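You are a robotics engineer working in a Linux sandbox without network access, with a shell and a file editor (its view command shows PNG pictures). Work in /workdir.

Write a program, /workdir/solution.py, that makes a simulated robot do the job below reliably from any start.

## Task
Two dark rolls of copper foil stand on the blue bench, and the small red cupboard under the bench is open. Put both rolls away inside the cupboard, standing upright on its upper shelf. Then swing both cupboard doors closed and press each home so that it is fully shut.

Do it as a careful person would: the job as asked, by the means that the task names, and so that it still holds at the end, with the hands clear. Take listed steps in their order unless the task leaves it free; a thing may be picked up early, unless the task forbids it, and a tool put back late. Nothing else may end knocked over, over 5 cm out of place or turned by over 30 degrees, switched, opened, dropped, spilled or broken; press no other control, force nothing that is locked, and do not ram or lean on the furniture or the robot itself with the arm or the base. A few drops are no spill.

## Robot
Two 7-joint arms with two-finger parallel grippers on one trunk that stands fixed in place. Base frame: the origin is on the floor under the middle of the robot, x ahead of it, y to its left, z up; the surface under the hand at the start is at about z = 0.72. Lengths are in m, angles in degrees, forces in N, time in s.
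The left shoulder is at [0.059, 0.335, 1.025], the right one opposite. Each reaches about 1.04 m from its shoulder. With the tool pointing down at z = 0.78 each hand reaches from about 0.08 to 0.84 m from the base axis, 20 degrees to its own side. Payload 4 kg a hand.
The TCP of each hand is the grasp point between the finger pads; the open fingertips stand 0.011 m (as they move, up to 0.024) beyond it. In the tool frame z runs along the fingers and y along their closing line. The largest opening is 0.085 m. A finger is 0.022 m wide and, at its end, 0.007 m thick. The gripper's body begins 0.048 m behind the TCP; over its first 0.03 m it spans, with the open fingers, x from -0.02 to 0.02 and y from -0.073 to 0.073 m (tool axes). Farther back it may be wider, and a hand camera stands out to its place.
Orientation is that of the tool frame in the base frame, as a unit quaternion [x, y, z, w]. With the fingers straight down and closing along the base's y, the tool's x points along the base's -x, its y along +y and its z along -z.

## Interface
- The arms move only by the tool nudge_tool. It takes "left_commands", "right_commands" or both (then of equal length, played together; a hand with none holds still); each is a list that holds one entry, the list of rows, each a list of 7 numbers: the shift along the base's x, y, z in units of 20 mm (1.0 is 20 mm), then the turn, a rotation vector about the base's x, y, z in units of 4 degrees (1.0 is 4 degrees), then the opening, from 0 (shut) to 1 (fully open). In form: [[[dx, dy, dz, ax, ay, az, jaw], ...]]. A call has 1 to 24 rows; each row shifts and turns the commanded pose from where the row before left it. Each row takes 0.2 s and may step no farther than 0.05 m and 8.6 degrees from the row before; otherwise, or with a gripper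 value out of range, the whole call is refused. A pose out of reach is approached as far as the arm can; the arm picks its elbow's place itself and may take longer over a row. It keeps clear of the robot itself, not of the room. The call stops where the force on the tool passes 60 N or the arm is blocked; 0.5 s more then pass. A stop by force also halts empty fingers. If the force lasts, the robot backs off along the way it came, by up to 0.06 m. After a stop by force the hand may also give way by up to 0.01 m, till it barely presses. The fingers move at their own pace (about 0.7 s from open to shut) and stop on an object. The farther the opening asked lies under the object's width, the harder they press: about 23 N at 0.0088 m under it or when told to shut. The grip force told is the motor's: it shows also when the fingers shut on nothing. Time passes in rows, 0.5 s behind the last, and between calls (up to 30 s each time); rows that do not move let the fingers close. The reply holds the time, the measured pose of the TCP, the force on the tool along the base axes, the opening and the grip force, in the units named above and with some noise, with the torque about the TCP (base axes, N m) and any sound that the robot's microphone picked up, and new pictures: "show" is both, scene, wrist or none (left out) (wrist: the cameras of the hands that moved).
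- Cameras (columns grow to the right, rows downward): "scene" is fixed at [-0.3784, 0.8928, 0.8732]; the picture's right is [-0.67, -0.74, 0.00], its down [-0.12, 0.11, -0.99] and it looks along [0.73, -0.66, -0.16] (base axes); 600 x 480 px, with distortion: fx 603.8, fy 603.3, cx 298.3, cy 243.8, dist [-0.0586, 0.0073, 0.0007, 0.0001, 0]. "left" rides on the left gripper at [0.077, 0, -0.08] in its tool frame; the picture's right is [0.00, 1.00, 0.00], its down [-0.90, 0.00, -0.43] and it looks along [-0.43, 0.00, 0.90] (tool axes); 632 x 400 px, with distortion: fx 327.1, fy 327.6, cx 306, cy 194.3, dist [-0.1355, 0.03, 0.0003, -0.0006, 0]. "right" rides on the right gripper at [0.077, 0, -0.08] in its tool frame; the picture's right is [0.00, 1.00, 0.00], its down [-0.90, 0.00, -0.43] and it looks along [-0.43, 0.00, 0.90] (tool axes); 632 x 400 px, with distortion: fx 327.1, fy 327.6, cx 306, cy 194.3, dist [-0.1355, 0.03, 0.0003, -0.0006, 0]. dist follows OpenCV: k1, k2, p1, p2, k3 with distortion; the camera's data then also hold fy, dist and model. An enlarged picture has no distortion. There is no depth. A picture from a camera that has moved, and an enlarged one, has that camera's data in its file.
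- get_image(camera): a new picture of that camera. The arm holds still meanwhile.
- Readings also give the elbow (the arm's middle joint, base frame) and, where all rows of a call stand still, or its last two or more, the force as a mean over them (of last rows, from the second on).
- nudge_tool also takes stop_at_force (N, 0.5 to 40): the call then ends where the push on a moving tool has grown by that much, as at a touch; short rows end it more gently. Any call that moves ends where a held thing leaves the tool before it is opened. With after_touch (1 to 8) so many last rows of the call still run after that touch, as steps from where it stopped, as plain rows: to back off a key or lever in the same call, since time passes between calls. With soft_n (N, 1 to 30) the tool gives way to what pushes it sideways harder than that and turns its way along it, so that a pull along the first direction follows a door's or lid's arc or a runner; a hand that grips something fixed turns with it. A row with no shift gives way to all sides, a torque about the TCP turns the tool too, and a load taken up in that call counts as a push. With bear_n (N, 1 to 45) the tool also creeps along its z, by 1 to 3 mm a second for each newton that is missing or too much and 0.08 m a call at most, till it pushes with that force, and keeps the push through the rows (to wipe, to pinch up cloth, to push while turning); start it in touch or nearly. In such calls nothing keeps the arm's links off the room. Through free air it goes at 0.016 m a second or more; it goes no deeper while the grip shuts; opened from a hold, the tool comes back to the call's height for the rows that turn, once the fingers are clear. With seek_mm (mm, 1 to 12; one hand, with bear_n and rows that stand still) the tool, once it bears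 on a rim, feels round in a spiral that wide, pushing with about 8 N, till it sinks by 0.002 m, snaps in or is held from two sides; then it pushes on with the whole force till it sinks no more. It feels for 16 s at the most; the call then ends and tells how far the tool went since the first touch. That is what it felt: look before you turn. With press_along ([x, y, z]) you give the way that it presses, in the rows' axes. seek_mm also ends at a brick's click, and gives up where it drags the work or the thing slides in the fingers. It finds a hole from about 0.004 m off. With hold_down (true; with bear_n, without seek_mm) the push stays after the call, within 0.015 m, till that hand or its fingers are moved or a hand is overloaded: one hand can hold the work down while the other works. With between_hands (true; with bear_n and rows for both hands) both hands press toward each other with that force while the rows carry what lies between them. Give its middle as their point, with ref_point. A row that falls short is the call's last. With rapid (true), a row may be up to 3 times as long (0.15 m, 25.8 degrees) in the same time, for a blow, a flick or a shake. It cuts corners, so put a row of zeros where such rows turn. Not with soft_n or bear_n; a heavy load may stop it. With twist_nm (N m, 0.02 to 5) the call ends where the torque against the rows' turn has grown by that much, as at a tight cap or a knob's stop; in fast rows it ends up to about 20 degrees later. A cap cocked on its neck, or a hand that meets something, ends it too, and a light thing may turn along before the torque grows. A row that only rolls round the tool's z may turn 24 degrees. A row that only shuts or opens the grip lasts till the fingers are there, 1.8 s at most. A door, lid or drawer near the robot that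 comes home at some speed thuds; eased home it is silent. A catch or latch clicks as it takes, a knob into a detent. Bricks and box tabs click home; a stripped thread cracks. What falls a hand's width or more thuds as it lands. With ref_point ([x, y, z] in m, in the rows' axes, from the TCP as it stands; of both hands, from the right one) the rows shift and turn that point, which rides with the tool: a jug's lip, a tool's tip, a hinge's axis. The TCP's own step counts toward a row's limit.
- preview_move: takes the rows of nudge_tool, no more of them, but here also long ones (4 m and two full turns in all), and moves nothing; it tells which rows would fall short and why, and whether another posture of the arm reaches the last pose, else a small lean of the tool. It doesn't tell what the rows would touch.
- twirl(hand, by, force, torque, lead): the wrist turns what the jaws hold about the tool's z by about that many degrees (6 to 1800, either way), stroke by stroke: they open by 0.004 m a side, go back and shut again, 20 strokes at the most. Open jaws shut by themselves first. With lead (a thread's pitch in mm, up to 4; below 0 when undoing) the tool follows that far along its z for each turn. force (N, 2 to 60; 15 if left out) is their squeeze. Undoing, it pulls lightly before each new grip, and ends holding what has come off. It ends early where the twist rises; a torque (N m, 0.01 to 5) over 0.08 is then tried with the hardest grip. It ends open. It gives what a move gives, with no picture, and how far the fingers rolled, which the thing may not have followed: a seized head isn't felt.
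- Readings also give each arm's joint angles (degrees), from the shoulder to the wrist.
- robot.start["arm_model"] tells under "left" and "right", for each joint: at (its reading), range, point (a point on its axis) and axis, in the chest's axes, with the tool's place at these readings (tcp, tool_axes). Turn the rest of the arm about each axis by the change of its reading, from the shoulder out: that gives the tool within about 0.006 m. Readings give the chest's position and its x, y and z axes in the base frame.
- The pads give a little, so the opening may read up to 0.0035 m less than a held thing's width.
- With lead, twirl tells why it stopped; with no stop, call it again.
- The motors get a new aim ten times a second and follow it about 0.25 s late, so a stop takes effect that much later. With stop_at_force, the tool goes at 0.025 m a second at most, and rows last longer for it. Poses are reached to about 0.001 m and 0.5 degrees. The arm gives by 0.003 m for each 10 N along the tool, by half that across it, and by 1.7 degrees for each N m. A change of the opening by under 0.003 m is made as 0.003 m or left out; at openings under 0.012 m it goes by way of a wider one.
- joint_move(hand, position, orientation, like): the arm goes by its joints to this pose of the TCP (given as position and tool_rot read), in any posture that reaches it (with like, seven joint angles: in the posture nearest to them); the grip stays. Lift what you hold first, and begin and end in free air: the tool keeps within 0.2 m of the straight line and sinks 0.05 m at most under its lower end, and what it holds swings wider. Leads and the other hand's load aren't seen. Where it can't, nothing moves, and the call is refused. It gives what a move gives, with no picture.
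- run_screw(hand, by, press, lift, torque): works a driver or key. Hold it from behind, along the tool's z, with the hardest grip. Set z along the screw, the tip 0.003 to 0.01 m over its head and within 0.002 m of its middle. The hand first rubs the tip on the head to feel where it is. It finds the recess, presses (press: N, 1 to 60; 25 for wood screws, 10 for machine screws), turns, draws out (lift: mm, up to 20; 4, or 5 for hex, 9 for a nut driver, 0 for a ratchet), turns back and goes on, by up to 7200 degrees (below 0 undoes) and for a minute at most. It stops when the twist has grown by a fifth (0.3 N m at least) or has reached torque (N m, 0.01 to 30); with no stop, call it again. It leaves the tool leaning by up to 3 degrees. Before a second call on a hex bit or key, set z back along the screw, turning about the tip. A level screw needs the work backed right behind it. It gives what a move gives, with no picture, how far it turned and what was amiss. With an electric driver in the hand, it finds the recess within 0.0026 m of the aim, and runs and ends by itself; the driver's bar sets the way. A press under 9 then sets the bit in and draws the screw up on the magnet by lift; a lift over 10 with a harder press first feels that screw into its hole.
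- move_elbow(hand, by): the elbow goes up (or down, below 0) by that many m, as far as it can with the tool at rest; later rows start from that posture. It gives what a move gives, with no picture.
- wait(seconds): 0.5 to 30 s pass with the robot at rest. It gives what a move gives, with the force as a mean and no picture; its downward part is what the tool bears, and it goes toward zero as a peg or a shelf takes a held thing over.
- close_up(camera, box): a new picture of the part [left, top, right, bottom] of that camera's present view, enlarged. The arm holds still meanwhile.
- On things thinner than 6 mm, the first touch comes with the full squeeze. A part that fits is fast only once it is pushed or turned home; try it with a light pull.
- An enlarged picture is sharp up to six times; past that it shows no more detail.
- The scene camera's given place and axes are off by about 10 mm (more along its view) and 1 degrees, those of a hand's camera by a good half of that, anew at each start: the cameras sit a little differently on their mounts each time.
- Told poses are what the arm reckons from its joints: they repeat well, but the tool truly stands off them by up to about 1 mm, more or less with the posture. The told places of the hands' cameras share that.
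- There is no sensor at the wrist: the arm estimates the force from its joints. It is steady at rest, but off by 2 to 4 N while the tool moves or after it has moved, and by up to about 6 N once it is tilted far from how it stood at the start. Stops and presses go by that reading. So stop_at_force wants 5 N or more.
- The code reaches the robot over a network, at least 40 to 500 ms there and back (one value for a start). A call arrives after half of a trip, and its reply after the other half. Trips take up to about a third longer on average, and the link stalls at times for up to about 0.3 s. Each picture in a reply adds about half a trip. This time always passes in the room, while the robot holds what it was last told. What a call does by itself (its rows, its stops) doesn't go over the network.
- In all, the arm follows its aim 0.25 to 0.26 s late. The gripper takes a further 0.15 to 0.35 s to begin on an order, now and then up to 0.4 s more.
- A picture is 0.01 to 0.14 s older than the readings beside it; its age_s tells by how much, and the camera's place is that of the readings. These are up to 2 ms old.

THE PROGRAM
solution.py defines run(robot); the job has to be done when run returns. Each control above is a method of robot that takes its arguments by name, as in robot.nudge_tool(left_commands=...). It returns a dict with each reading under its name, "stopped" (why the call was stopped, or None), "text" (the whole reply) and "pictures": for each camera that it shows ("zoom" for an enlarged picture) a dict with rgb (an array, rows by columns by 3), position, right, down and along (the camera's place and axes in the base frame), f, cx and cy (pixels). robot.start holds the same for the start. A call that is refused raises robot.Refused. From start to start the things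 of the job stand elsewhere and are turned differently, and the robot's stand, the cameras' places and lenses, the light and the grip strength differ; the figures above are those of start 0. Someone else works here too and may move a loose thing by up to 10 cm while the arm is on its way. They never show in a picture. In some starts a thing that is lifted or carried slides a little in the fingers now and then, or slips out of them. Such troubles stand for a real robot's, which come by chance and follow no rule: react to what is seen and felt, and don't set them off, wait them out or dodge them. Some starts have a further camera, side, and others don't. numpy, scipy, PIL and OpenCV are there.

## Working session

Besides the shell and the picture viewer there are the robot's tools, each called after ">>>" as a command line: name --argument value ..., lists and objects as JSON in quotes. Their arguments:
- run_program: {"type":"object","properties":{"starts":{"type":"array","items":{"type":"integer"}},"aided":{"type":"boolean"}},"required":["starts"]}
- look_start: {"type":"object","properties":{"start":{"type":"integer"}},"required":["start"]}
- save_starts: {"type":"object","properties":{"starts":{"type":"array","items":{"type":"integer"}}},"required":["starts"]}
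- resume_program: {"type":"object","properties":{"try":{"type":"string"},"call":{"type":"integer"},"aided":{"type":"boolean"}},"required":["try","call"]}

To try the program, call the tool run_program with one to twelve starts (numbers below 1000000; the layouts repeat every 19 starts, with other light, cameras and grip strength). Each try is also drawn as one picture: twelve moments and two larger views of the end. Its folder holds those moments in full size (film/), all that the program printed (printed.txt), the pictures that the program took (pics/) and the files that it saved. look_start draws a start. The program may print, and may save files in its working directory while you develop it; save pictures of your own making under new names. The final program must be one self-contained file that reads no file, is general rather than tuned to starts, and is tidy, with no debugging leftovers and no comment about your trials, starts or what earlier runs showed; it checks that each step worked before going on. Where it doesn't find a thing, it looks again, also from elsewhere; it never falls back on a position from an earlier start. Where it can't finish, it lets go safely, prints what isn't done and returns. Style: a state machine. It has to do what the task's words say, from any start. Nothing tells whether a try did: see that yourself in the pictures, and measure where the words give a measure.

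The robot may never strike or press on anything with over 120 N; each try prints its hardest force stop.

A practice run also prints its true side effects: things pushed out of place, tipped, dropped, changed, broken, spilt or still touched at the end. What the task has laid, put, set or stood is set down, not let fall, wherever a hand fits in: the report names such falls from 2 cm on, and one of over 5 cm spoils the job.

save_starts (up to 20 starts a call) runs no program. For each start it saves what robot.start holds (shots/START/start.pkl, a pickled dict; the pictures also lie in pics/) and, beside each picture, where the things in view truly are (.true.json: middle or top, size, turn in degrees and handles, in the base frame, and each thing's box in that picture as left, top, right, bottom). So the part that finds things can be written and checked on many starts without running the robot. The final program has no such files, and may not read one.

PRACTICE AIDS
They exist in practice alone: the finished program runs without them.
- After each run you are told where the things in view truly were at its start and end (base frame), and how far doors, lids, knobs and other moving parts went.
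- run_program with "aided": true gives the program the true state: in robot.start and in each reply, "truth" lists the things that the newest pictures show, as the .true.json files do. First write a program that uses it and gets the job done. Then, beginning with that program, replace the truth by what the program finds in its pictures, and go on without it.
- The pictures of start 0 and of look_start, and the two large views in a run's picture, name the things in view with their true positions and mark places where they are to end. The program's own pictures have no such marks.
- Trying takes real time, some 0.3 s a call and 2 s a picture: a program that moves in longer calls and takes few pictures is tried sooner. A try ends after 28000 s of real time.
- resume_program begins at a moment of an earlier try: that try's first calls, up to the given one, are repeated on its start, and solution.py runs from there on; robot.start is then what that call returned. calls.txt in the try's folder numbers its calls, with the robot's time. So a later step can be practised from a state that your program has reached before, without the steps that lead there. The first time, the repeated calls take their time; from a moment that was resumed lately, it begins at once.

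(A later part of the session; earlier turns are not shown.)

View /workdir/pics/m_scene0.png

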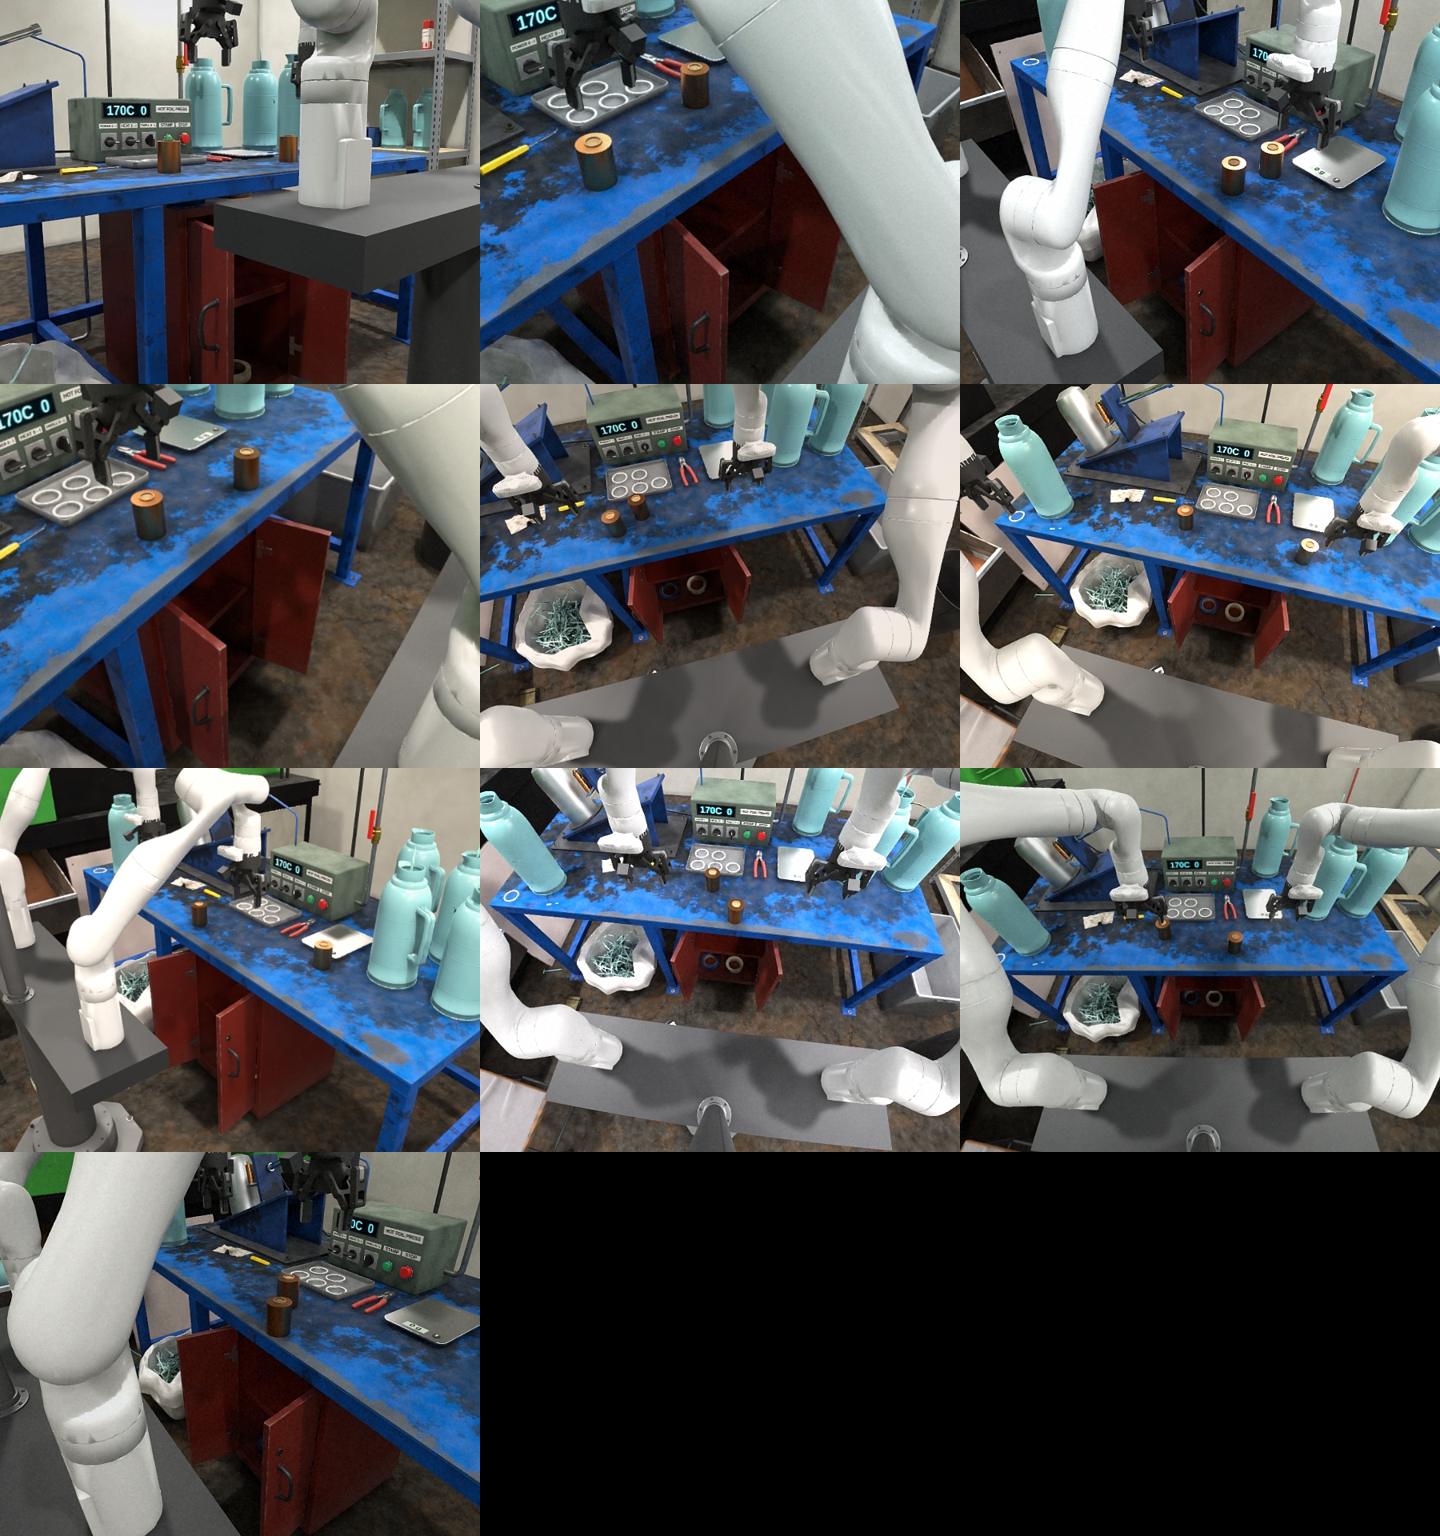

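```bash
cd /workdir; cat > summ.py <<'E'
import pickle,json,glob,sys
for s in map(int,sys.argv[1:]):
    d=pickle.load(open(f'shots/{s}/start.pkl','rb'))
    th={}
    for f in glob.glob(f'shots/{s}/pics/*.true.json'):
        for t in json.load(open(f))['things']:
            th[(t['name'],tuple(t['centre']))]=t
    print('==',s,d['left_position'],d['right_position'],d['left_joint angles'],d['right_joint angles'])
    print('   rolls',[(k[1],t['size'][0],t['size'][2]) for k,t in th.items() if 'roll of' in k[0]],'pivots',[(t['pivot'],t['now']) for k,t in th.items() if 'cupboard door' in k[0]])
E
python3 summ.py $(seq 11 19)
python3 - <<'E'
import json,glob
names={}
for f in glob.glob('/workdir/shots/*/pics/*.true.json'):
    T=json.load(open(f))['things']
    pv=[t['pivot'] for t in T if t['name'].startswith('left red')]
    if not pv: continue
    for t in T:
        if 'roll of' in t['name']: continue
        c=t['centre']; k=(t['name'],round(c[0]-pv[0][0],2),round(c[1]-pv[0][1]+0.194,2),c[2])
        names[k]={a:b for a,b in t.items() if a in('size','foot_top_z')}
for k in sorted(names): print(k,names[k])
E
```

```text
== 11 [0.5758, 0.247, 0.9622] [0.5803, -0.2363, 0.9233] [-14.1, 39.4, -42.9, 76.2, 26.6, 74.6, 150.8] [-14.4, 43.9, -46.6, 78.6, 32.2, 71.1, 145.6]
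   rolls [((0.55, -0.117, 0.762), 0.06, 0.084), ((0.533, 0.056, 0.762), 0.06, 0.084)] pivots [([0.58, 0.214, 0.34], 100.0), ([0.58, -0.174, 0.34], 100.0)]
== 12 [0.5616, 0.2786, 0.925] [0.5148, -0.1737, 0.9341] [-21.1, 41.2, -47.9, 84.0, 31.7, 68.9, 148.7] [-6.2, 35.4, -41.2, 88.2, 24.8, 65.8, 140.0]
   rolls [((0.594, 0.296, 0.762), 0.06, 0.084), ((0.677, -0.179, 0.762), 0.06, 0.084)] pivots [([0.63, 0.214, 0.34], 100.0), ([0.63, -0.174, 0.34], 100.0)]
== 13 [0.4868, 0.2413, 1.0169] [0.5349, -0.2594, 0.9611] [-14.2, 23.3, -37.7, 87.9, 14.6, 73.8, 154.7] [-24.1, 39.0, -56.9, 85.4, 33.3, 73.7, 143.6]
   rolls [((0.583, 0.264, 0.762), 0.06, 0.084), ((0.609, -0.304, 0.762), 0.06, 0.084)] pivots [([0.63, 0.214, 0.34], 100.0), ([0.63, -0.174, 0.34], 100.0)]
== 14 [0.5145, 0.1759, 0.9765] [0.5085, -0.1919, 1.0185] [-5.5, 31.8, -39.3, 84.2, 20.7, 71.3, 143.8] [-11.8, 30.6, -47.8, 81.0, 22.7, 78.3, 143.4]
   rolls [((0.651, 0.094, 0.762), 0.06, 0.084), ((0.542, 0.057, 0.762), 0.06, 0.084)] pivots [([0.58, 0.164, 0.34], 100.0), ([0.58, -0.224, 0.34], 100.0)]
== 15 [0.4784, 0.2588, 0.999] [0.5165, -0.1669, 0.958] [-29.4, 29.8, -60.2, 91.9, 26.6, 73.9, 144.9] [-6.0, 34.7, -42.7, 84.9, 24.2, 69.9, 140.1]
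   rolls [((0.656, 0.273, 0.762), 0.06, 0.084), ((0.608, 0.028, 0.762), 0.06, 0.084)] pivots [([0.58, 0.164, 0.34], 100.0), ([0.58, -0.224, 0.34], 100.0)]
== 16 [0.5393, 0.3187, 0.9272] [0.5002, -0.2135, 0.9656] [-32.1, 42.7, -59.1, 88.8, 38.1, 70.6, 146.6] [-13.7, 30.8, -44.5, 90.2, 22.7, 68.4, 144.8]
   rolls [((0.756, 0.257, 0.762), 0.06, 0.084), ((0.649, -0.253, 0.762), 0.06, 0.084)] pivots [([0.63, 0.264, 0.34], 100.0), ([0.63, -0.124, 0.34], 100.0)]
== 17 [0.3235, 0.726, 0.926] [0.5296, -0.1226, 0.9505] [-41.0, 29.8, 23.7, 91.8, -13.2, 61.2, -111.7] [4.6, 36.3, -33.3, 79.8, 20.2, 69.9, 140.3]
   rolls [((0.676, 0.386, 0.762), 0.06, 0.084), ((0.759, 0.049, 0.762), 0.06, 0.084)] pivots [([0.63, 0.314, 0.34], 100.0), ([0.63, -0.074, 0.34], 100.0)]
== 18 [0.5753, 0.2302, 0.9261] [0.5149, -0.1753, 1.0066] [-19.3, 49.0, -61.0, 79.1, 42.8, 76.5, 137.2] [-9.1, 32.6, -47.3, 80.3, 23.9, 77.3, 141.2]
   rolls [((0.814, 0.049, 0.762), 0.06, 0.084), ((0.634, -0.007, 0.762), 0.06, 0.084)] pivots [([0.68, 0.264, 0.34], 100.0), ([0.68, -0.124, 0.34], 100.0)]
== 19 [0.5538, 0.2908, 0.9802] [0.5613, -0.2795, 0.9678] [-17.6, 33.2, -37.3, 80.4, 20.3, 73.2, 159.0] [-26.6, 44.1, -62.7, 79.6, 38.9, 79.3, 143.8]
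   rolls [((0.675, 0.201, 0.762), 0.06, 0.084), ((0.673, -0.243, 0.762), 0.06, 0.084)] pivots [([0.58, 0.214, 0.34], 100.0), ([0.58, -0.174, 0.34], 100.0)]
('bench scale', 0.31, -0.26, 0.729) {'size': [0.17, 0.22, 0.018], 'foot_top_z': [0.72, 0.738]}
('bench scale tare button', 0.22, -0.32, 0.739) {}
('gasket pick', 0.23, 0.33, 0.728) {'size': [0.174, 0.018, 0.015], 'foot_top_z': [0.72, 0.735]}
('gasket ring', 0.24, 0.1, 0.727) {}
('gasket ring', 0.24, 0.18, 0.728) {}
('gasket ring', 0.25, 0.02, 0.727) {}
('gasket ring', 0.32, 0.09, 0.727) {}
('gasket ring', 0.32, 0.17, 0.728) {}
('gasket ring', 0.33, 0.17, 0.728) {}
('gasket tray', 0.28, 0.1, 0.731) {'size': [0.25, 0.18, 0.022], 'foot_top_z': [0.72, 0.742]}
('gasket tray', 0.29, 0.1, 0.731) {'size': [0.25, 0.18, 0.022], 'foot_top_z': [0.72, 0.742]}
('left red cupboard door', -0.1, 0.2, 0.341) {}
('masking tape', 0.08, -0.02, 0.652) {'size': [0.112, 0.112, 0.025], 'foot_top_z': [0.64, 0.665]}
('masking tape', 0.08, 0.15, 0.652) {'size': [0.112, 0.112, 0.025], 'foot_top_z': [0.64, 0.665]}
('pliers', 0.29, -0.1, 0.728) {'size': [0.173, 0.04, 0.016], 'foot_top_z': [0.718, 0.737]}
('power switch of the foil press', 0.4, 0.18, 0.785) {}
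('right red cupboard door', -0.1, -0.2, 0.341) {}
('sprue', 0.28, -0.51, 1.102) {'size': [0.053, 0.007, 0.079], 'foot_top_z': [1.062, 1.141]}
('trimmed flask shell', 0.08, 0.84, 0.903) {'size': [0.203, 0.151, 0.365], 'foot_top_z': [0.72, 1.085]}
('untrimmed flask shell', 0.27, -0.53, 0.903) {'size': [0.203, 0.151, 0.365], 'foot_top_z': [0.72, 1.085]}
('white rag', 0.21, 0.54, 0.724) {}
('white rag', 0.22, 0.54, 0.724) {}
```

>>> look_start --start 7

```text
clock: 0.0
left_position: [0.4811, 0.2541, 1.0044]
left_tool_rot: [0.0, 1.0, 0.0, 0.001]
left_force: [0.0, 0.0, 0.0]
left_torque: [0.0, 0.0, 0.0]
left_grip_width: 0.0851
left_finger_force: 0.1
left_joint angles: [-16.4, 22.8, -38.0, 91.1, 14.7, 71.1, 155.9]
left_elbow: [0.2112, 0.3822, 1.4141]
right_position: [0.4932, -0.2276, 1.0115]
right_tool_rot: [0.0, 1.0, 0.0, 0.0]
right_force: [0.0, 0.0, 0.0]
right_torque: [0.0, 0.0, 0.0]
right_grip_width: 0.0851
right_finger_force: 0.1
right_joint angles: [-19.2, 28.5, -50.7, 86.6, 22.3, 75.6, 146.4]
right_elbow: [0.2431, -0.402, 1.3971]
chest position: [0.0002, 0.0001, 1.0247]
chest axes: [[1.0, 0.0, 0.0], [0.0, 1.0, 0.0], [0.0, 0.0, 1.0]]
head pan, tilt: [6.4, 62.3]
pictures: runs/002_start7/pics/000_scene.png, runs/002_start7/pics/000_right.png, runs/002_start7/pics/000_left.png
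```

View /workdir/runs/002_start7/pics/000_scene.png

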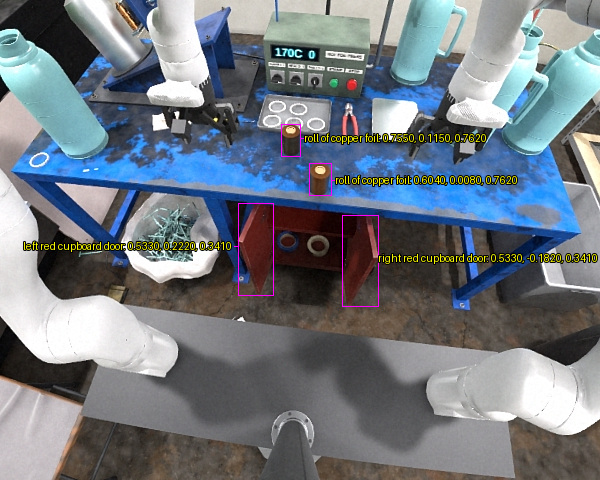

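View /workdir/pics/m_left0.png

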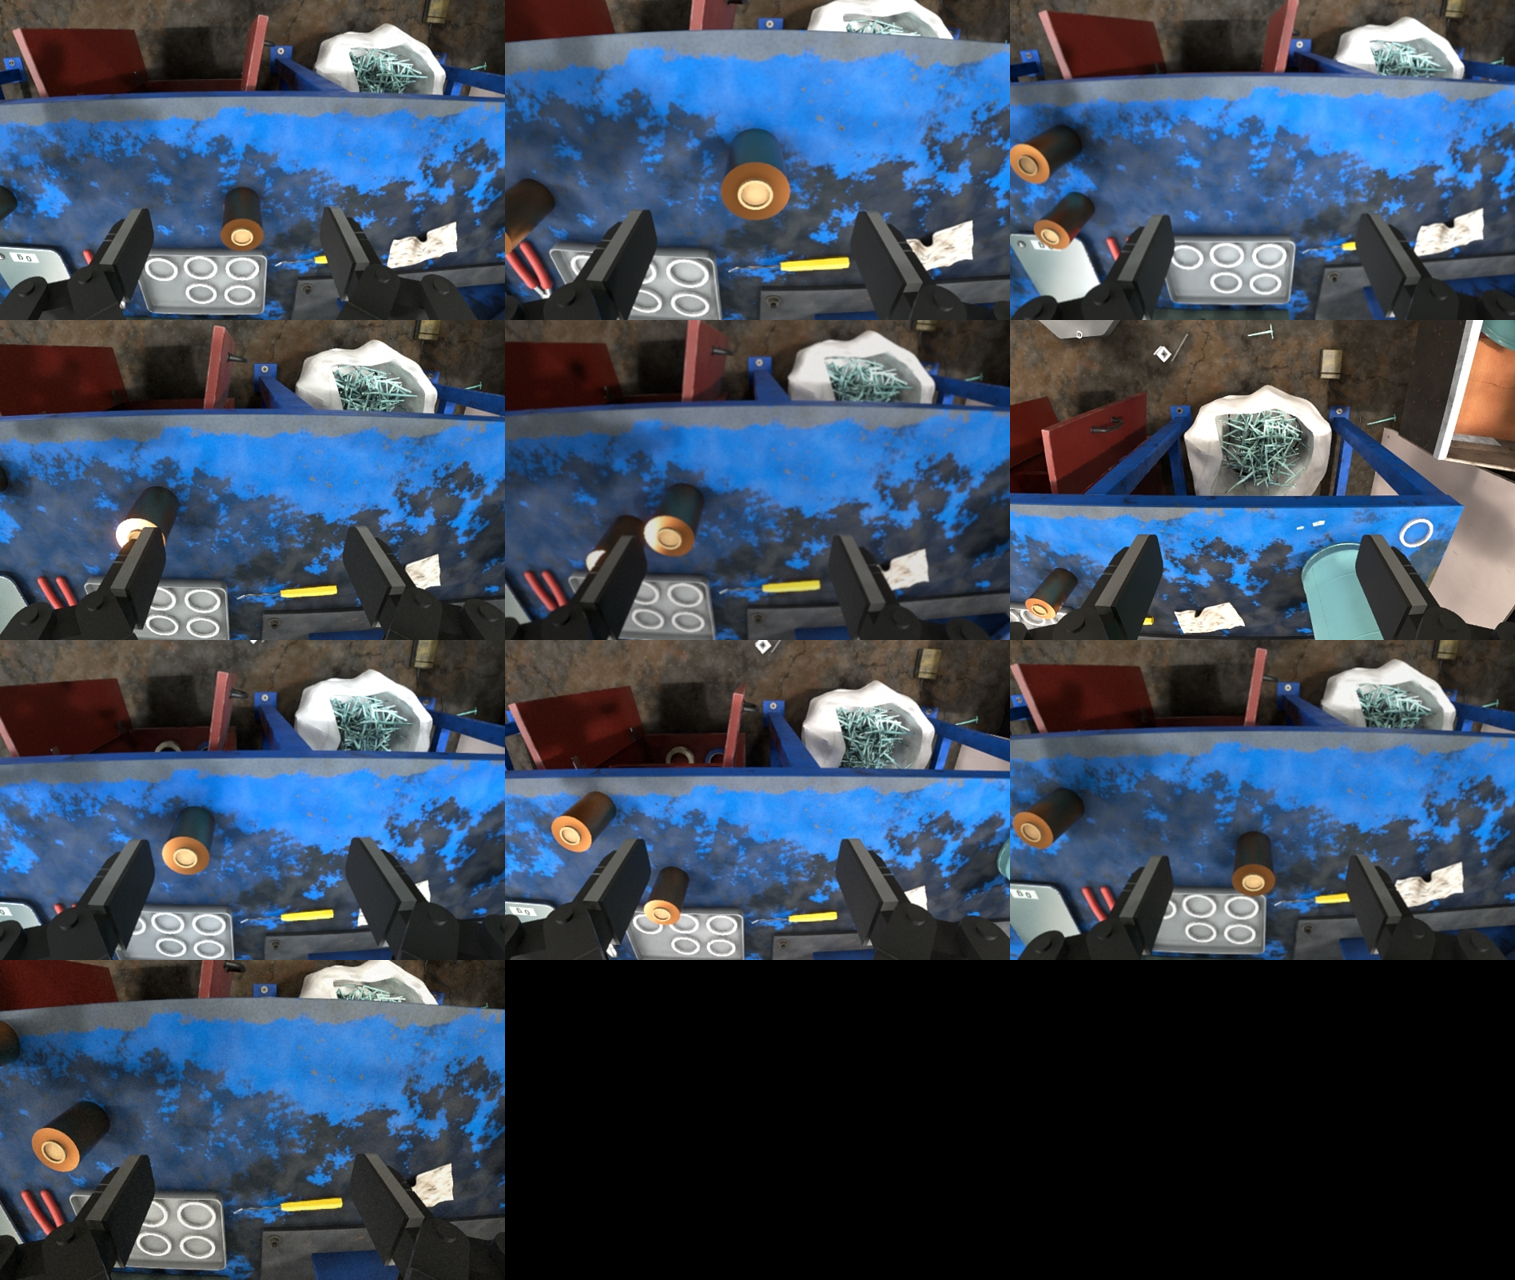

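```bash
mkdir -p /workdir/dev; cd /workdir/dev; cat > geo.py <<'E'
import numpy as np, cv2, pickle, json, glob
from PIL import Image, ImageDraw
def load(s): return pickle.load(open(f'/workdir/shots/{s}/start.pkl','rb'))
def loadpic(path):
    p=json.load(open(path.replace('.png','.json'))); p['rgb']=np.array(Image.open(path).convert('RGB'))
    for k in('position','right','down','along'): p[k]=np.array(p[k],float)
    return p
def truth(s):
    th={}
    for f in glob.glob(f'/workdir/shots/{s%19}/pics/*.true.json'):
        for t in json.load(open(f))['things']: th[(t['name'],tuple(t['centre']))]=t
    rolls=[np.array(k[1]) for k in th if 'roll of' in k[0]]
    pv=[t['pivot'] for k,t in th.items() if k[0].startswith('left red')][0]
    return rolls,np.array([pv[0],pv[1]-0.194,0])
def KD(p):
    K=np.array([[p['f'],0,p['cx']],[0,p.get('fy',p['f']),p['cy']],[0,0,1]],float)
    D=np.array(p['dist'],float) if p.get('dist') is not None else np.zeros(5)
    return K,D
def Rm(p): return np.array([p['right'],p['down'],p['along']],float)
def proj(p,X):
    X=np.atleast_2d(X); c=(X-p['position'])@Rm(p).T
    K,D=KD(p)
    uv=cv2.projectPoints(c.reshape(-1,1,3),np.zeros(3),np.zeros(3),K,D)[0].reshape(-1,2)
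    uv[(c[:,2]<0.02)|(np.hypot(c[:,0],c[:,1])>1.6*c[:,2])]=np.nan
    return uv
def ray(p,uv):
    K,D=KD(p); uv=np.array(uv,float).reshape(-1,1,2)
    n=cv2.undistortPointsIter(uv,K,D,None,None,(3,50,1e-9)).reshape(-1,2)
    return np.c_[n,np.ones(len(n))]@Rm(p)
def hit(p,uv,val,ax=2):
    r=ray(p,uv); return p['position']+r*((val-p['position'][ax])/r[:,ax])[:,None]
def boxlines(lo,hi):
    L=[]
    for ax in range(3):
        o=[a for a in range(3) if a!=ax]
        for i in(0,1):
            for j in(0,1):
                a=np.array(lo,float);a[o[0]]=(lo,hi)[i][o[0]];a[o[1]]=(lo,hi)[j][o[1]];b=a.copy();b[ax]=hi[ax];L.append((a,b))
    return L
def draw(p,lines,sc=2,gamma=1.0,col=(0,255,0)):
    rgb=(255*(p['rgb']/255.)**gamma).astype(np.uint8)
    im=Image.fromarray(rgb).resize((int(rgb.shape[1]*sc),int(rgb.shape[0]*sc)),Image.BICUBIC); d=ImageDraw.Draw(im)
    for a,b in lines:
        uv=proj(p,np.linspace(a,b,30)); uv=(uv+.5)*sc-.5
        for u,v in zip(uv[:-1],uv[1:]):
            if np.isfinite(u).all() and np.isfinite(v).all(): d.line([tuple(u),tuple(v)],fill=col)
    return im
E
python3 - <<'E'
from geo import *
np.set_printoptions(precision=3,suppress=True)
d=load(7);p=d['pictures']['scene']
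print(hit(p,[[13,168],[578,230],[300,200]],0.72))
print(hit(p,[[110,303],[503,349],[82,416],[514,478]],0.74))
p=load(0)['pictures']['left']; print(hit(p,[[300,126],[100,128],[500,127]],0.72))
p=load(0)['pictures']['right']; print(hit(p,[[300,51],[100,58],[500,57]],0.72))
ims=[]
for s,c in((0,'scene'),(9,'side'),(3,'scene'),(6,'scene')):
    p=load(s)['pictures'][c]; o=truth(s)[1]
    ims.append(draw(p,[],sc=1.6,gamma=0.6))
W,H=ims[0].size; im=Image.new('RGB',(2*W,2*H))
for i,m in enumerate(ims): im.paste(m,(i%2*W,i//2*H))
im.save('/workdir/pics/a.png')
E
```

```text
[[ 0.594  1.076  0.72 ]
 [ 0.551 -0.793  0.72 ]
 [ 0.559  0.064  0.72 ]]
[[ 0.173  0.511  0.74 ]
 [ 0.169 -0.469  0.74 ]
 [-0.082  0.477  0.74 ]
 [-0.092 -0.448  0.74 ]]
[[ 0.513  0.193  0.72 ]
 [ 0.51  -0.034  0.72 ]
 [ 0.51   0.418  0.72 ]]
[[ 0.505 -0.234  0.72 ]
 [ 0.504 -0.405  0.72 ]
 [ 0.505 -0.065  0.72 ]]
```

View /workdir/pics/a.png

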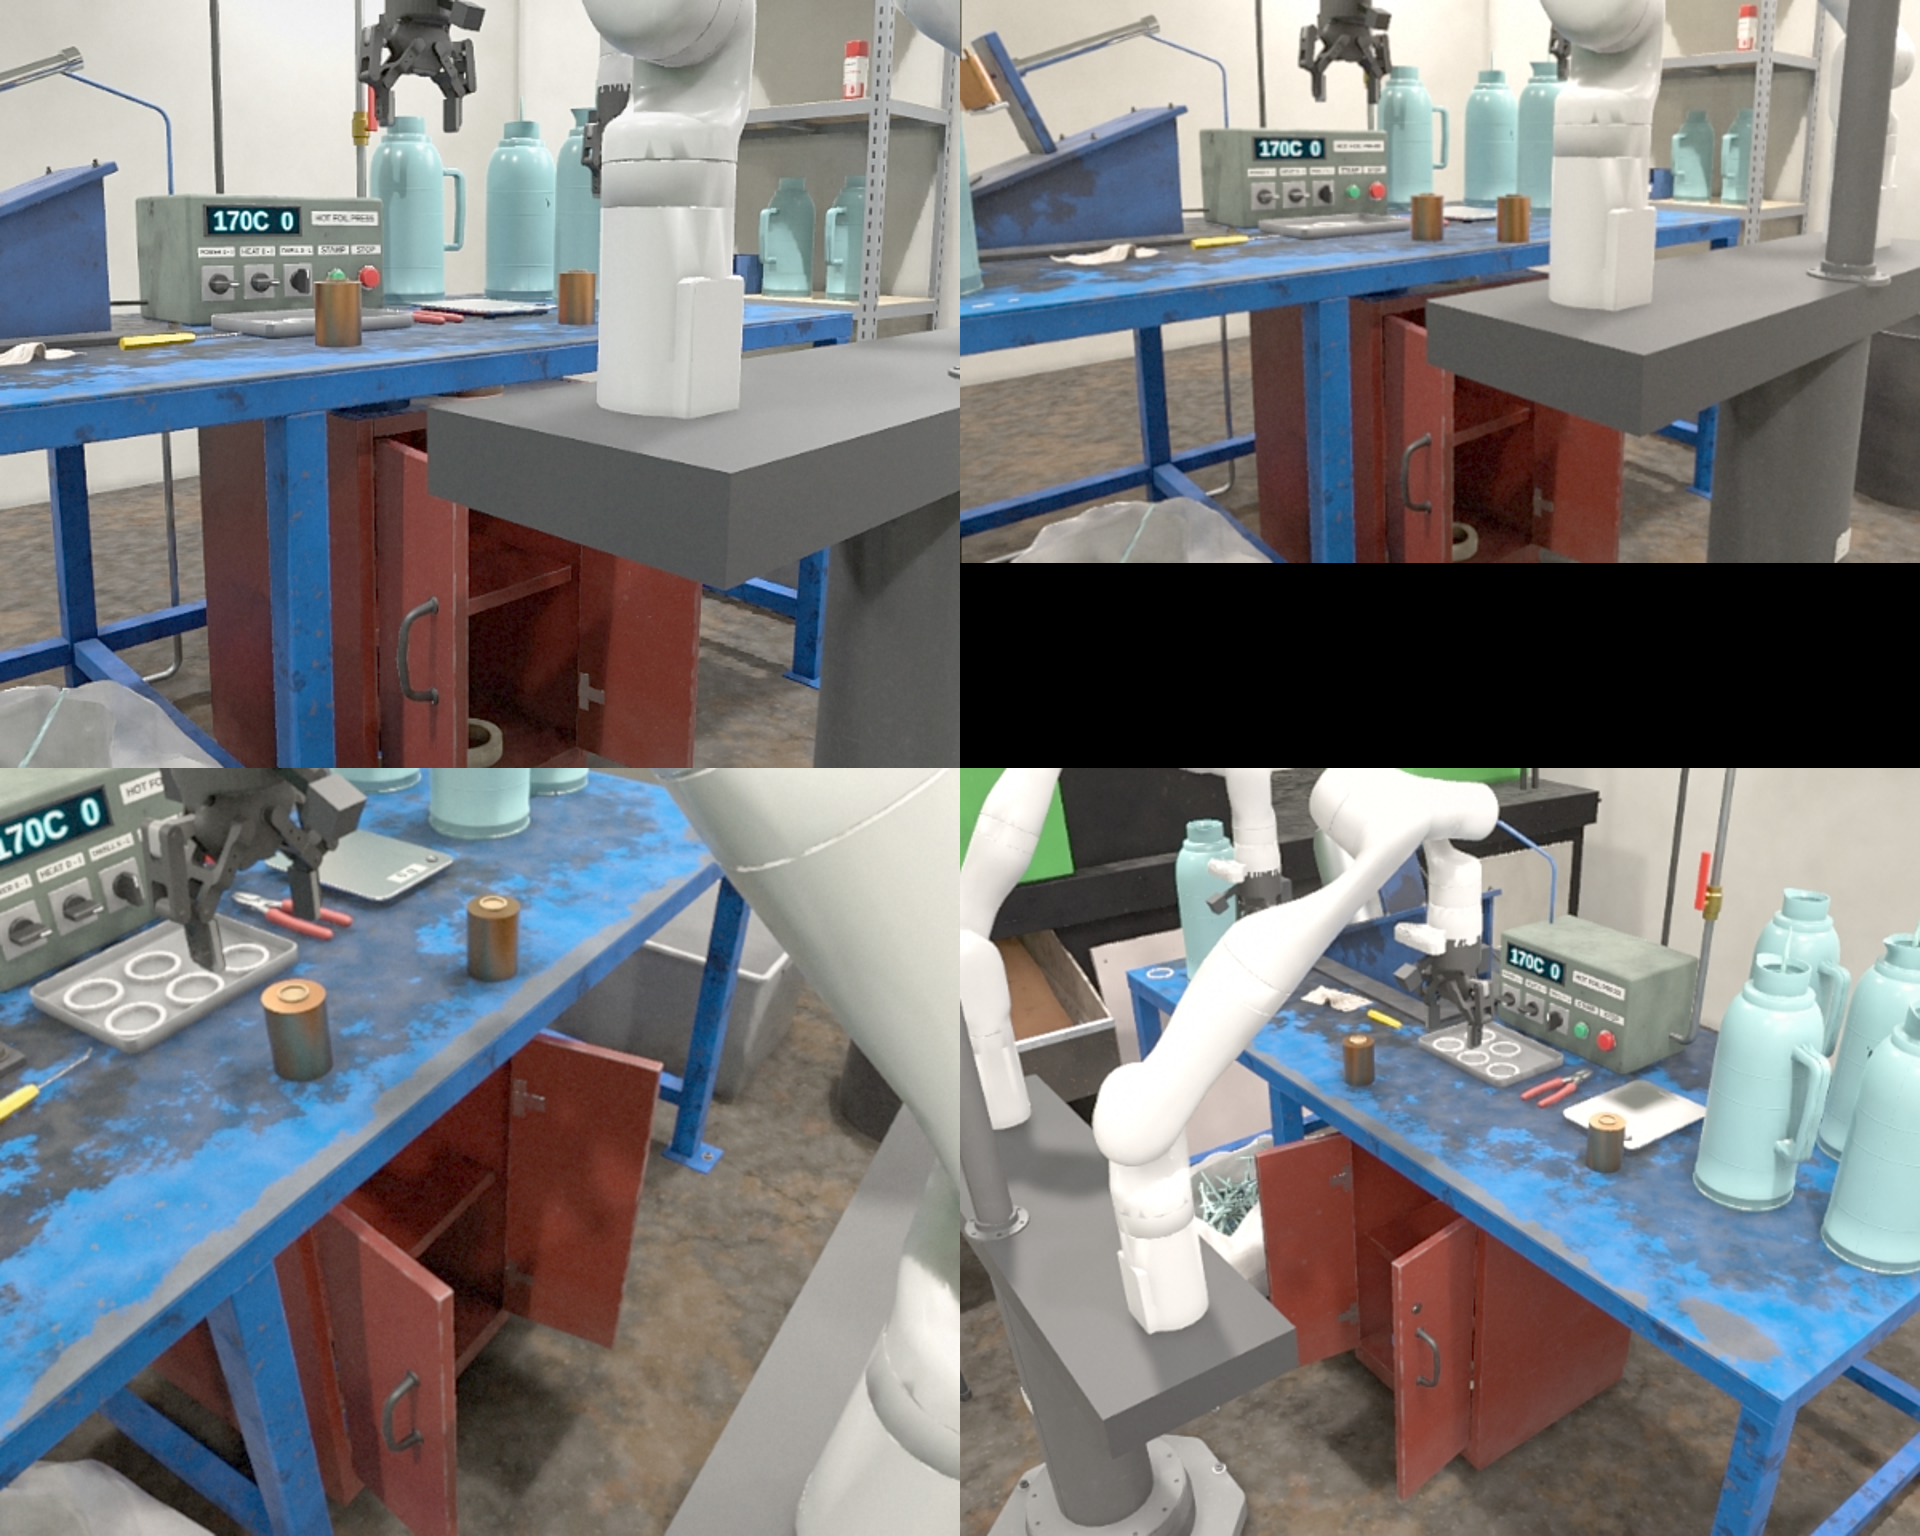

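```bash
cd /workdir/dev; python3 - <<'E'
from geo import *
np.set_printoptions(precision=3,suppress=True)
p=load(0)['pictures']['scene']
print('shelf',hit(p,np.array([[572,567],[572,579]])/1.6,-0.174,1))
print('bottom',hit(p,np.array([[578,748]])/1.6,-0.174,1))
print('door top',hit(p,np.array([[378,437]])/1.6,0.222,1))
print('cup top',hit(p,np.array([[368,420],[330,413]])/1.6,0.58,0))
print('apron',hit(p,np.array([[300,380],[300,412]])/1.6,0.50,0))
print('slab',hit(p,np.array([[428,407],[730,472]])/1.6,0.74,2))
print('slab',hit(p,np.array([[428,492],[730,588]])/1.6,0.47,1))
p=load(3)['pictures']['scene']
print('shelf',hit(p,np.array([[492,1172-768]])/1.6,-0.174,1))
print('door',hit(p,np.array([[660,1072-768],[612,1345-768]])/1.6,-0.19,1))
ims=[]
for s,c in((0,'scene'),(2,'scene'),(3,'scene'),(6,'scene')):
    p=load(s)['pictures'][c]; o=truth(s)[1]
    L=boxlines(o+[0,-.194,.08],o+[.4,.194,.6])+boxlines(o+[0.02,-.194,.38],o+[.4,.194,.395])+boxlines(o+[-.08,-.82,.68],o+[.7,1.04,.72])+boxlines([-.08,-.47,.68],[.17,.47,.74])
    ims.append(draw(p,L,sc=1.6,gamma=0.6))
W,H=ims[0].size; im=Image.new('RGB',(2*W,2*H))
for i,m in enumerate(ims): im.paste(m,(i%2*W,i//2*H))
im.save('/workdir/pics/a.png')
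E
```

```text
shelf [[ 0.591 -0.174  0.354]
 [ 0.591 -0.174  0.335]]
bottom [[ 0.57  -0.174  0.055]]
door top [[0.549 0.222 0.626]]
cup top [[0.58  0.215 0.641]
 [0.58  0.27  0.657]]
apron [[0.5   0.358 0.715]
 [0.5   0.359 0.681]]
slab [[ 0.183  0.44   0.74 ]
 [-0.085  0.44   0.74 ]]
slab [[ 0.146  0.47   0.686]
 [-0.107  0.47   0.686]]
shelf [[ 0.678 -0.174  0.334]]
door [[ 0.449 -0.19   0.603]
 [ 0.454 -0.19   0.067]]
```

View /workdir/pics/a.png

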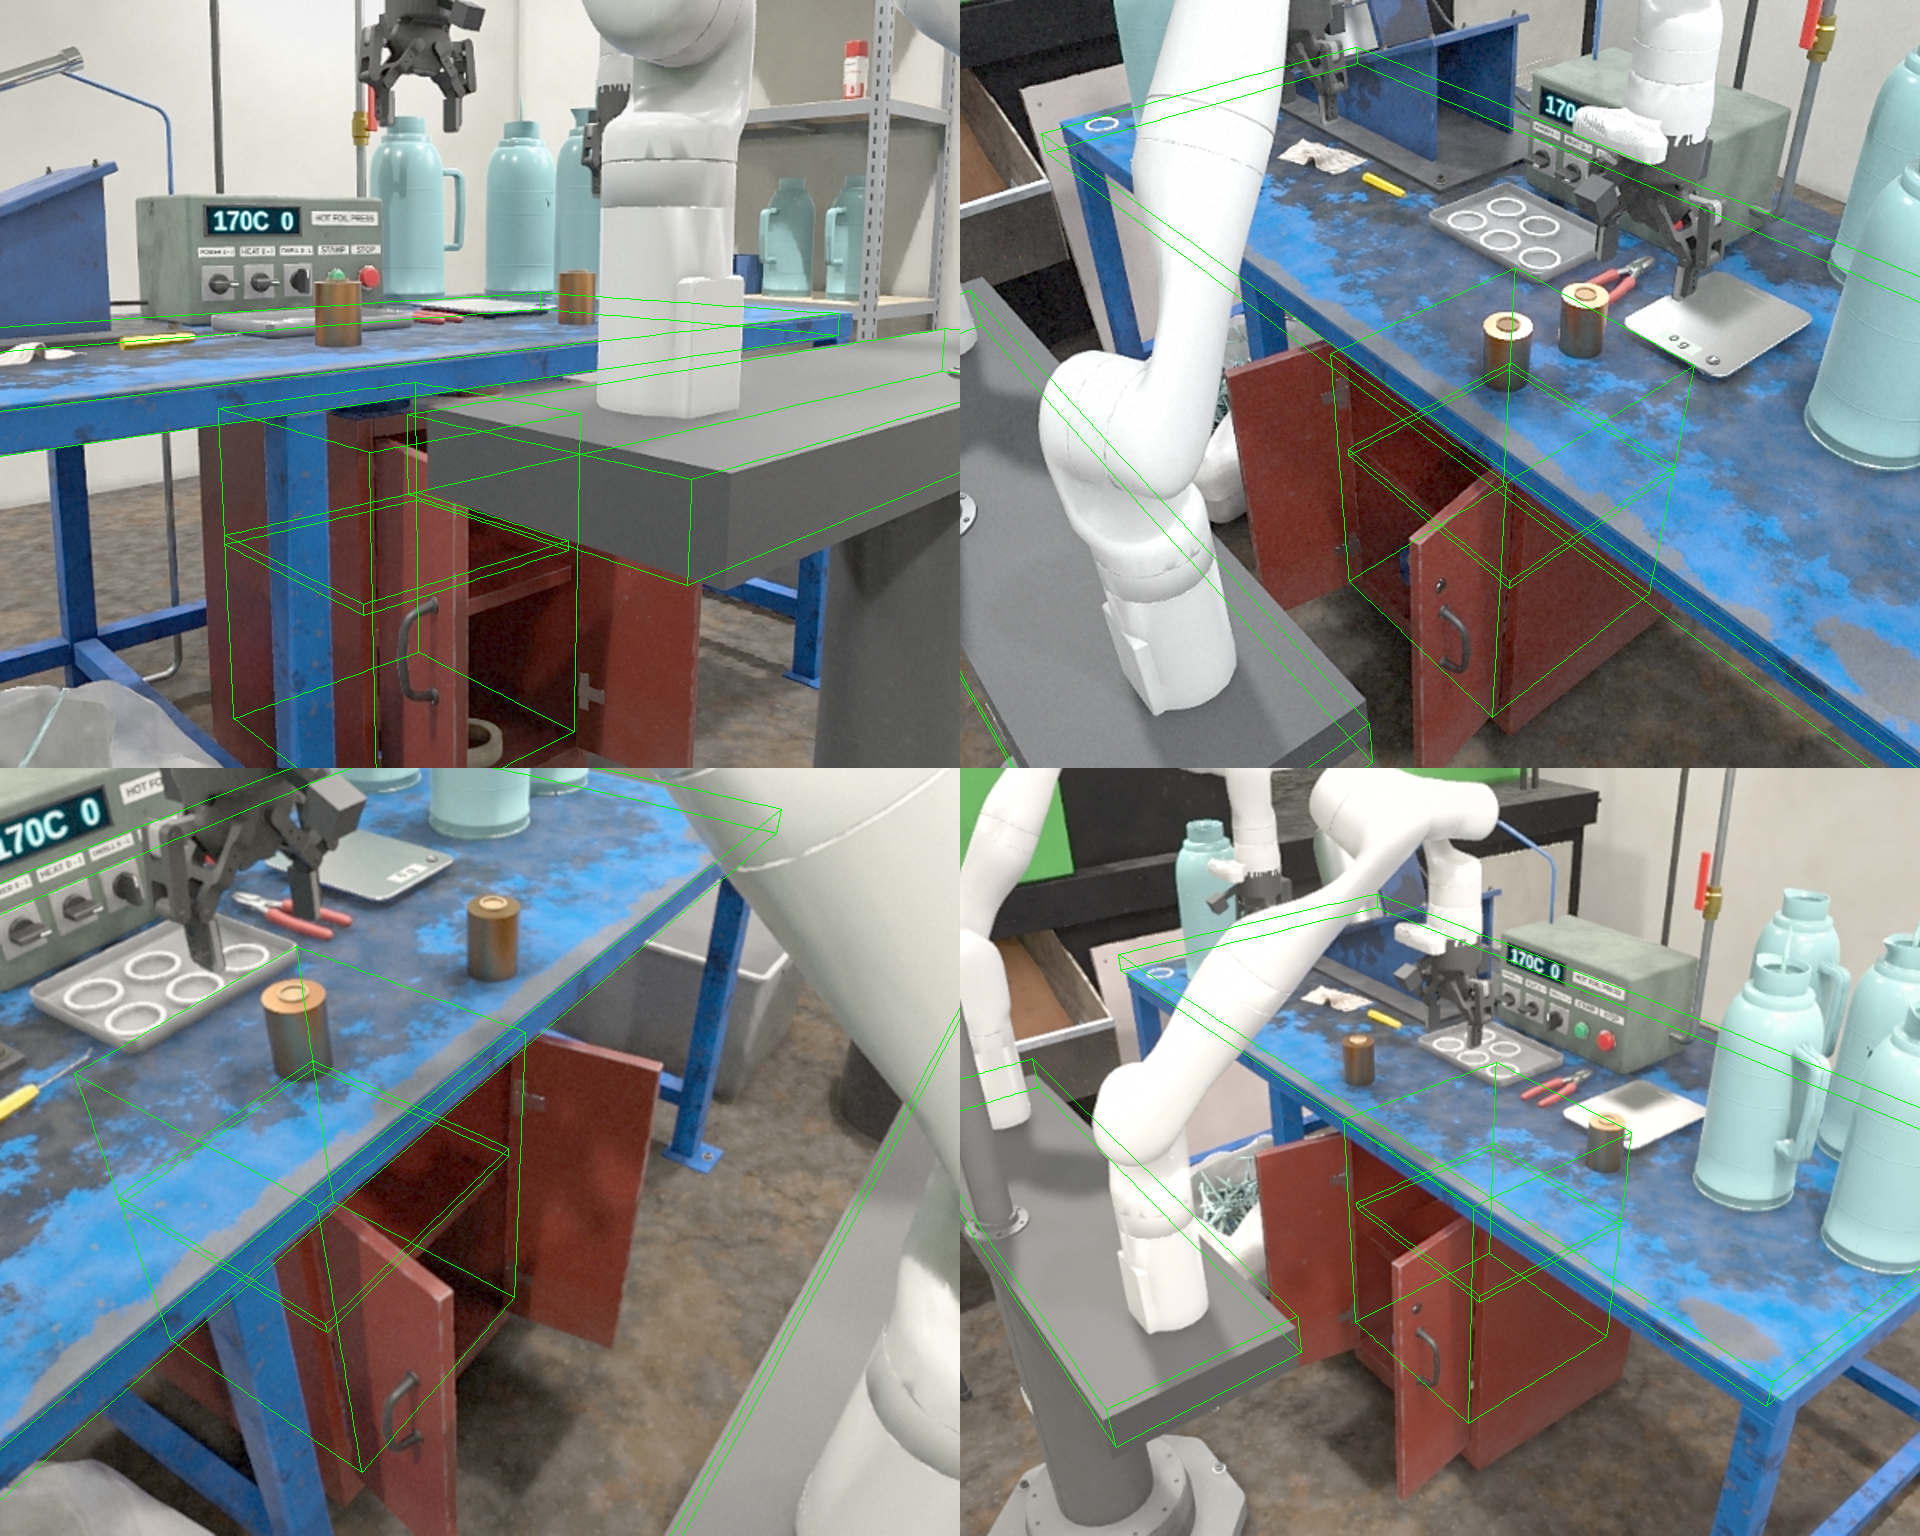

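```bash
cd /workdir/dev; python3 - <<'E'
from geo import *
from scipy.spatial.transform import Rotation as Rot
np.set_printoptions(precision=3,suppress=True,linewidth=200)
for s in range(20):
    d=load(s)
    for h in('left',):
        p=d['pictures'][h];R=Rot.from_quat(d[h+'_tool_rot']).as_matrix()
        print(s,h,p['rgb'].shape,p['f'],p['cx'],p['cy'],p.get('dist'),p.get('model'),R.T@(p['position']-d[h+'_position']),R.T@p['along'],d['pictures']['right']['f'],d['pictures']['scene']['rgb'].shape,d['pictures']['scene']['f'],d['pictures']['scene'].get('model'),d['arm_model'][h]['point'][0])
E
```

```text
0 left (400, 632, 3) 327.1 306.0 194.3 [-0.136  0.03   0.    -0.001  0.   ] radial [ 0.077 -0.    -0.079] [-0.429  0.     0.903] 327.1 (480, 600, 3) 603.8 radial [0.06, 0.33, -0.1284]
1 left (400, 632, 3) 327.1 306.0 194.3 [-0.136  0.03   0.    -0.001  0.   ] radial [ 0.076 -0.    -0.079] [-0.43   0.001  0.903] 327.1 (480, 600, 3) 612.6 radial [0.06, 0.33, -0.1284]
2 left (400, 632, 3) 327.1 306.0 194.3 [-0.136  0.03   0.    -0.001  0.   ] radial [ 0.077  0.    -0.08 ] [-0.43   0.002  0.903] 327.1 (480, 600, 3) 612.6 radial [0.06, 0.33, -0.1284]
3 left (400, 632, 3) 327.1 306.0 194.3 [-0.136  0.03   0.    -0.001  0.   ] radial [ 0.078  0.    -0.079] [-0.43  -0.001  0.903] 327.1 (480, 600, 3) 566.0 radial [0.06, 0.33, -0.1284]
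4 left (400, 632, 3) 327.1 306.0 194.3 [-0.136  0.03   0.    -0.001  0.   ] radial [ 0.077  0.001 -0.08 ] [-0.429  0.002  0.903] 327.1 (480, 600, 3) 335.6 radial [0.06, 0.33, -0.1284]
5 left (400, 632, 3) 327.1 306.0 194.3 [-0.136  0.03   0.    -0.001  0.   ] radial [ 0.077 -0.    -0.079] [-0.431  0.001  0.902] 327.1 (480, 600, 3) 318.9 radial [0.06, 0.33, -0.1284]
6 left (400, 632, 3) 327.1 306.0 194.3 [-0.136  0.03   0.    -0.001  0.   ] radial [ 0.076  0.    -0.08 ] [-0.429  0.001  0.903] 327.1 (480, 600, 3) 612.6 radial [0.06, 0.33, -0.1284]
7 left (400, 632, 3) 327.1 306.0 194.3 [-0.136  0.03   0.    -0.001  0.   ] radial [ 0.077  0.    -0.08 ] [-0.431  0.     0.902] 327.1 (480, 600, 3) 300.1 radial [0.06, 0.33, -0.1284]
8 left (400, 632, 3) 327.1 306.0 194.3 [-0.136  0.03   0.    -0.001  0.   ] radial [ 0.077  0.    -0.079] [-0.43  -0.001  0.903] 327.1 (480, 600, 3) 277.6 radial [0.06, 0.33, -0.1284]
9 left (400, 632, 3) 327.1 306.0 194.3 [-0.136  0.03   0.    -0.001  0.   ] radial [ 0.079  0.    -0.078] [-0.43  -0.001  0.903] 327.1 (480, 600, 3) 461.9 radial [0.06, 0.33, -0.1284]
10 left (400, 632, 3) 327.1 306.0 194.3 [-0.136  0.03   0.    -0.001  0.   ] radial [ 0.077 -0.001 -0.079] [-0.431  0.001  0.902] 327.1 (480, 600, 3) 281.3 radial [0.06, 0.33, -0.1284]
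11 left (400, 632, 3) 327.1 306.0 194.3 [-0.136  0.03   0.    -0.001  0.   ] radial [ 0.079  0.    -0.078] [-0.43   0.001  0.903] 327.1 (480, 600, 3) 344.5 radial [0.06, 0.33, -0.1284]
12 left (400, 632, 3) 327.1 306.0 194.3 [-0.136  0.03   0.    -0.001  0.   ] radial [ 0.077  0.    -0.079] [-0.431  0.002  0.903] 327.1 (480, 600, 3) 276.7 radial [0.06, 0.33, -0.1284]
13 left (400, 632, 3) 327.1 306.0 194.3 [-0.136  0.03   0.    -0.001  0.   ] radial [ 0.077 -0.    -0.079] [-0.431 -0.     0.902] 327.1 (480, 600, 3) 459.0 radial [0.06, 0.33, -0.1284]
14 left (400, 632, 3) 327.1 306.0 194.3 [-0.136  0.03   0.    -0.001  0.   ] radial [ 0.077 -0.    -0.079] [-0.431 -0.001  0.902] 327.1 (480, 600, 3) 289.0 radial [0.06, 0.33, -0.1284]
15 left (400, 632, 3) 327.1 306.0 194.3 [-0.136  0.03   0.    -0.001  0.   ] radial [ 0.077  0.    -0.079] [-0.43  -0.     0.903] 327.1 (480, 600, 3) 509.0 radial [0.06, 0.33, -0.1284]
16 left (400, 632, 3) 327.1 306.0 194.3 [-0.136  0.03   0.    -0.001  0.   ] radial [ 0.077  0.001 -0.079] [-0.431 -0.001  0.903] 327.1 (480, 600, 3) 325.2 radial [0.06, 0.33, -0.1284]
17 left (400, 632, 3) 327.1 306.0 194.3 [-0.136  0.03   0.    -0.001  0.   ] radial [ 0.077 -0.    -0.08 ] [-0.43  -0.     0.903] 327.1 (480, 600, 3) 612.6 radial [0.06, 0.33, -0.1284]
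18 left (400, 632, 3) 327.1 306.0 194.3 [-0.136  0.03   0.    -0.001  0.   ] radial [ 0.077  0.001 -0.079] [-0.431 -0.     0.902] 327.1 (480, 600, 3) 612.6 radial [0.06, 0.33, -0.1284]
19 left (400, 632, 3) 327.1 306.0 194.3 [-0.136  0.03   0.    -0.001  0.   ] radial [ 0.076  0.    -0.08 ] [-0.431  0.     0.902] 327.1 (480, 600, 3) 267.6 radial [0.06, 0.33, -0.1284]
```

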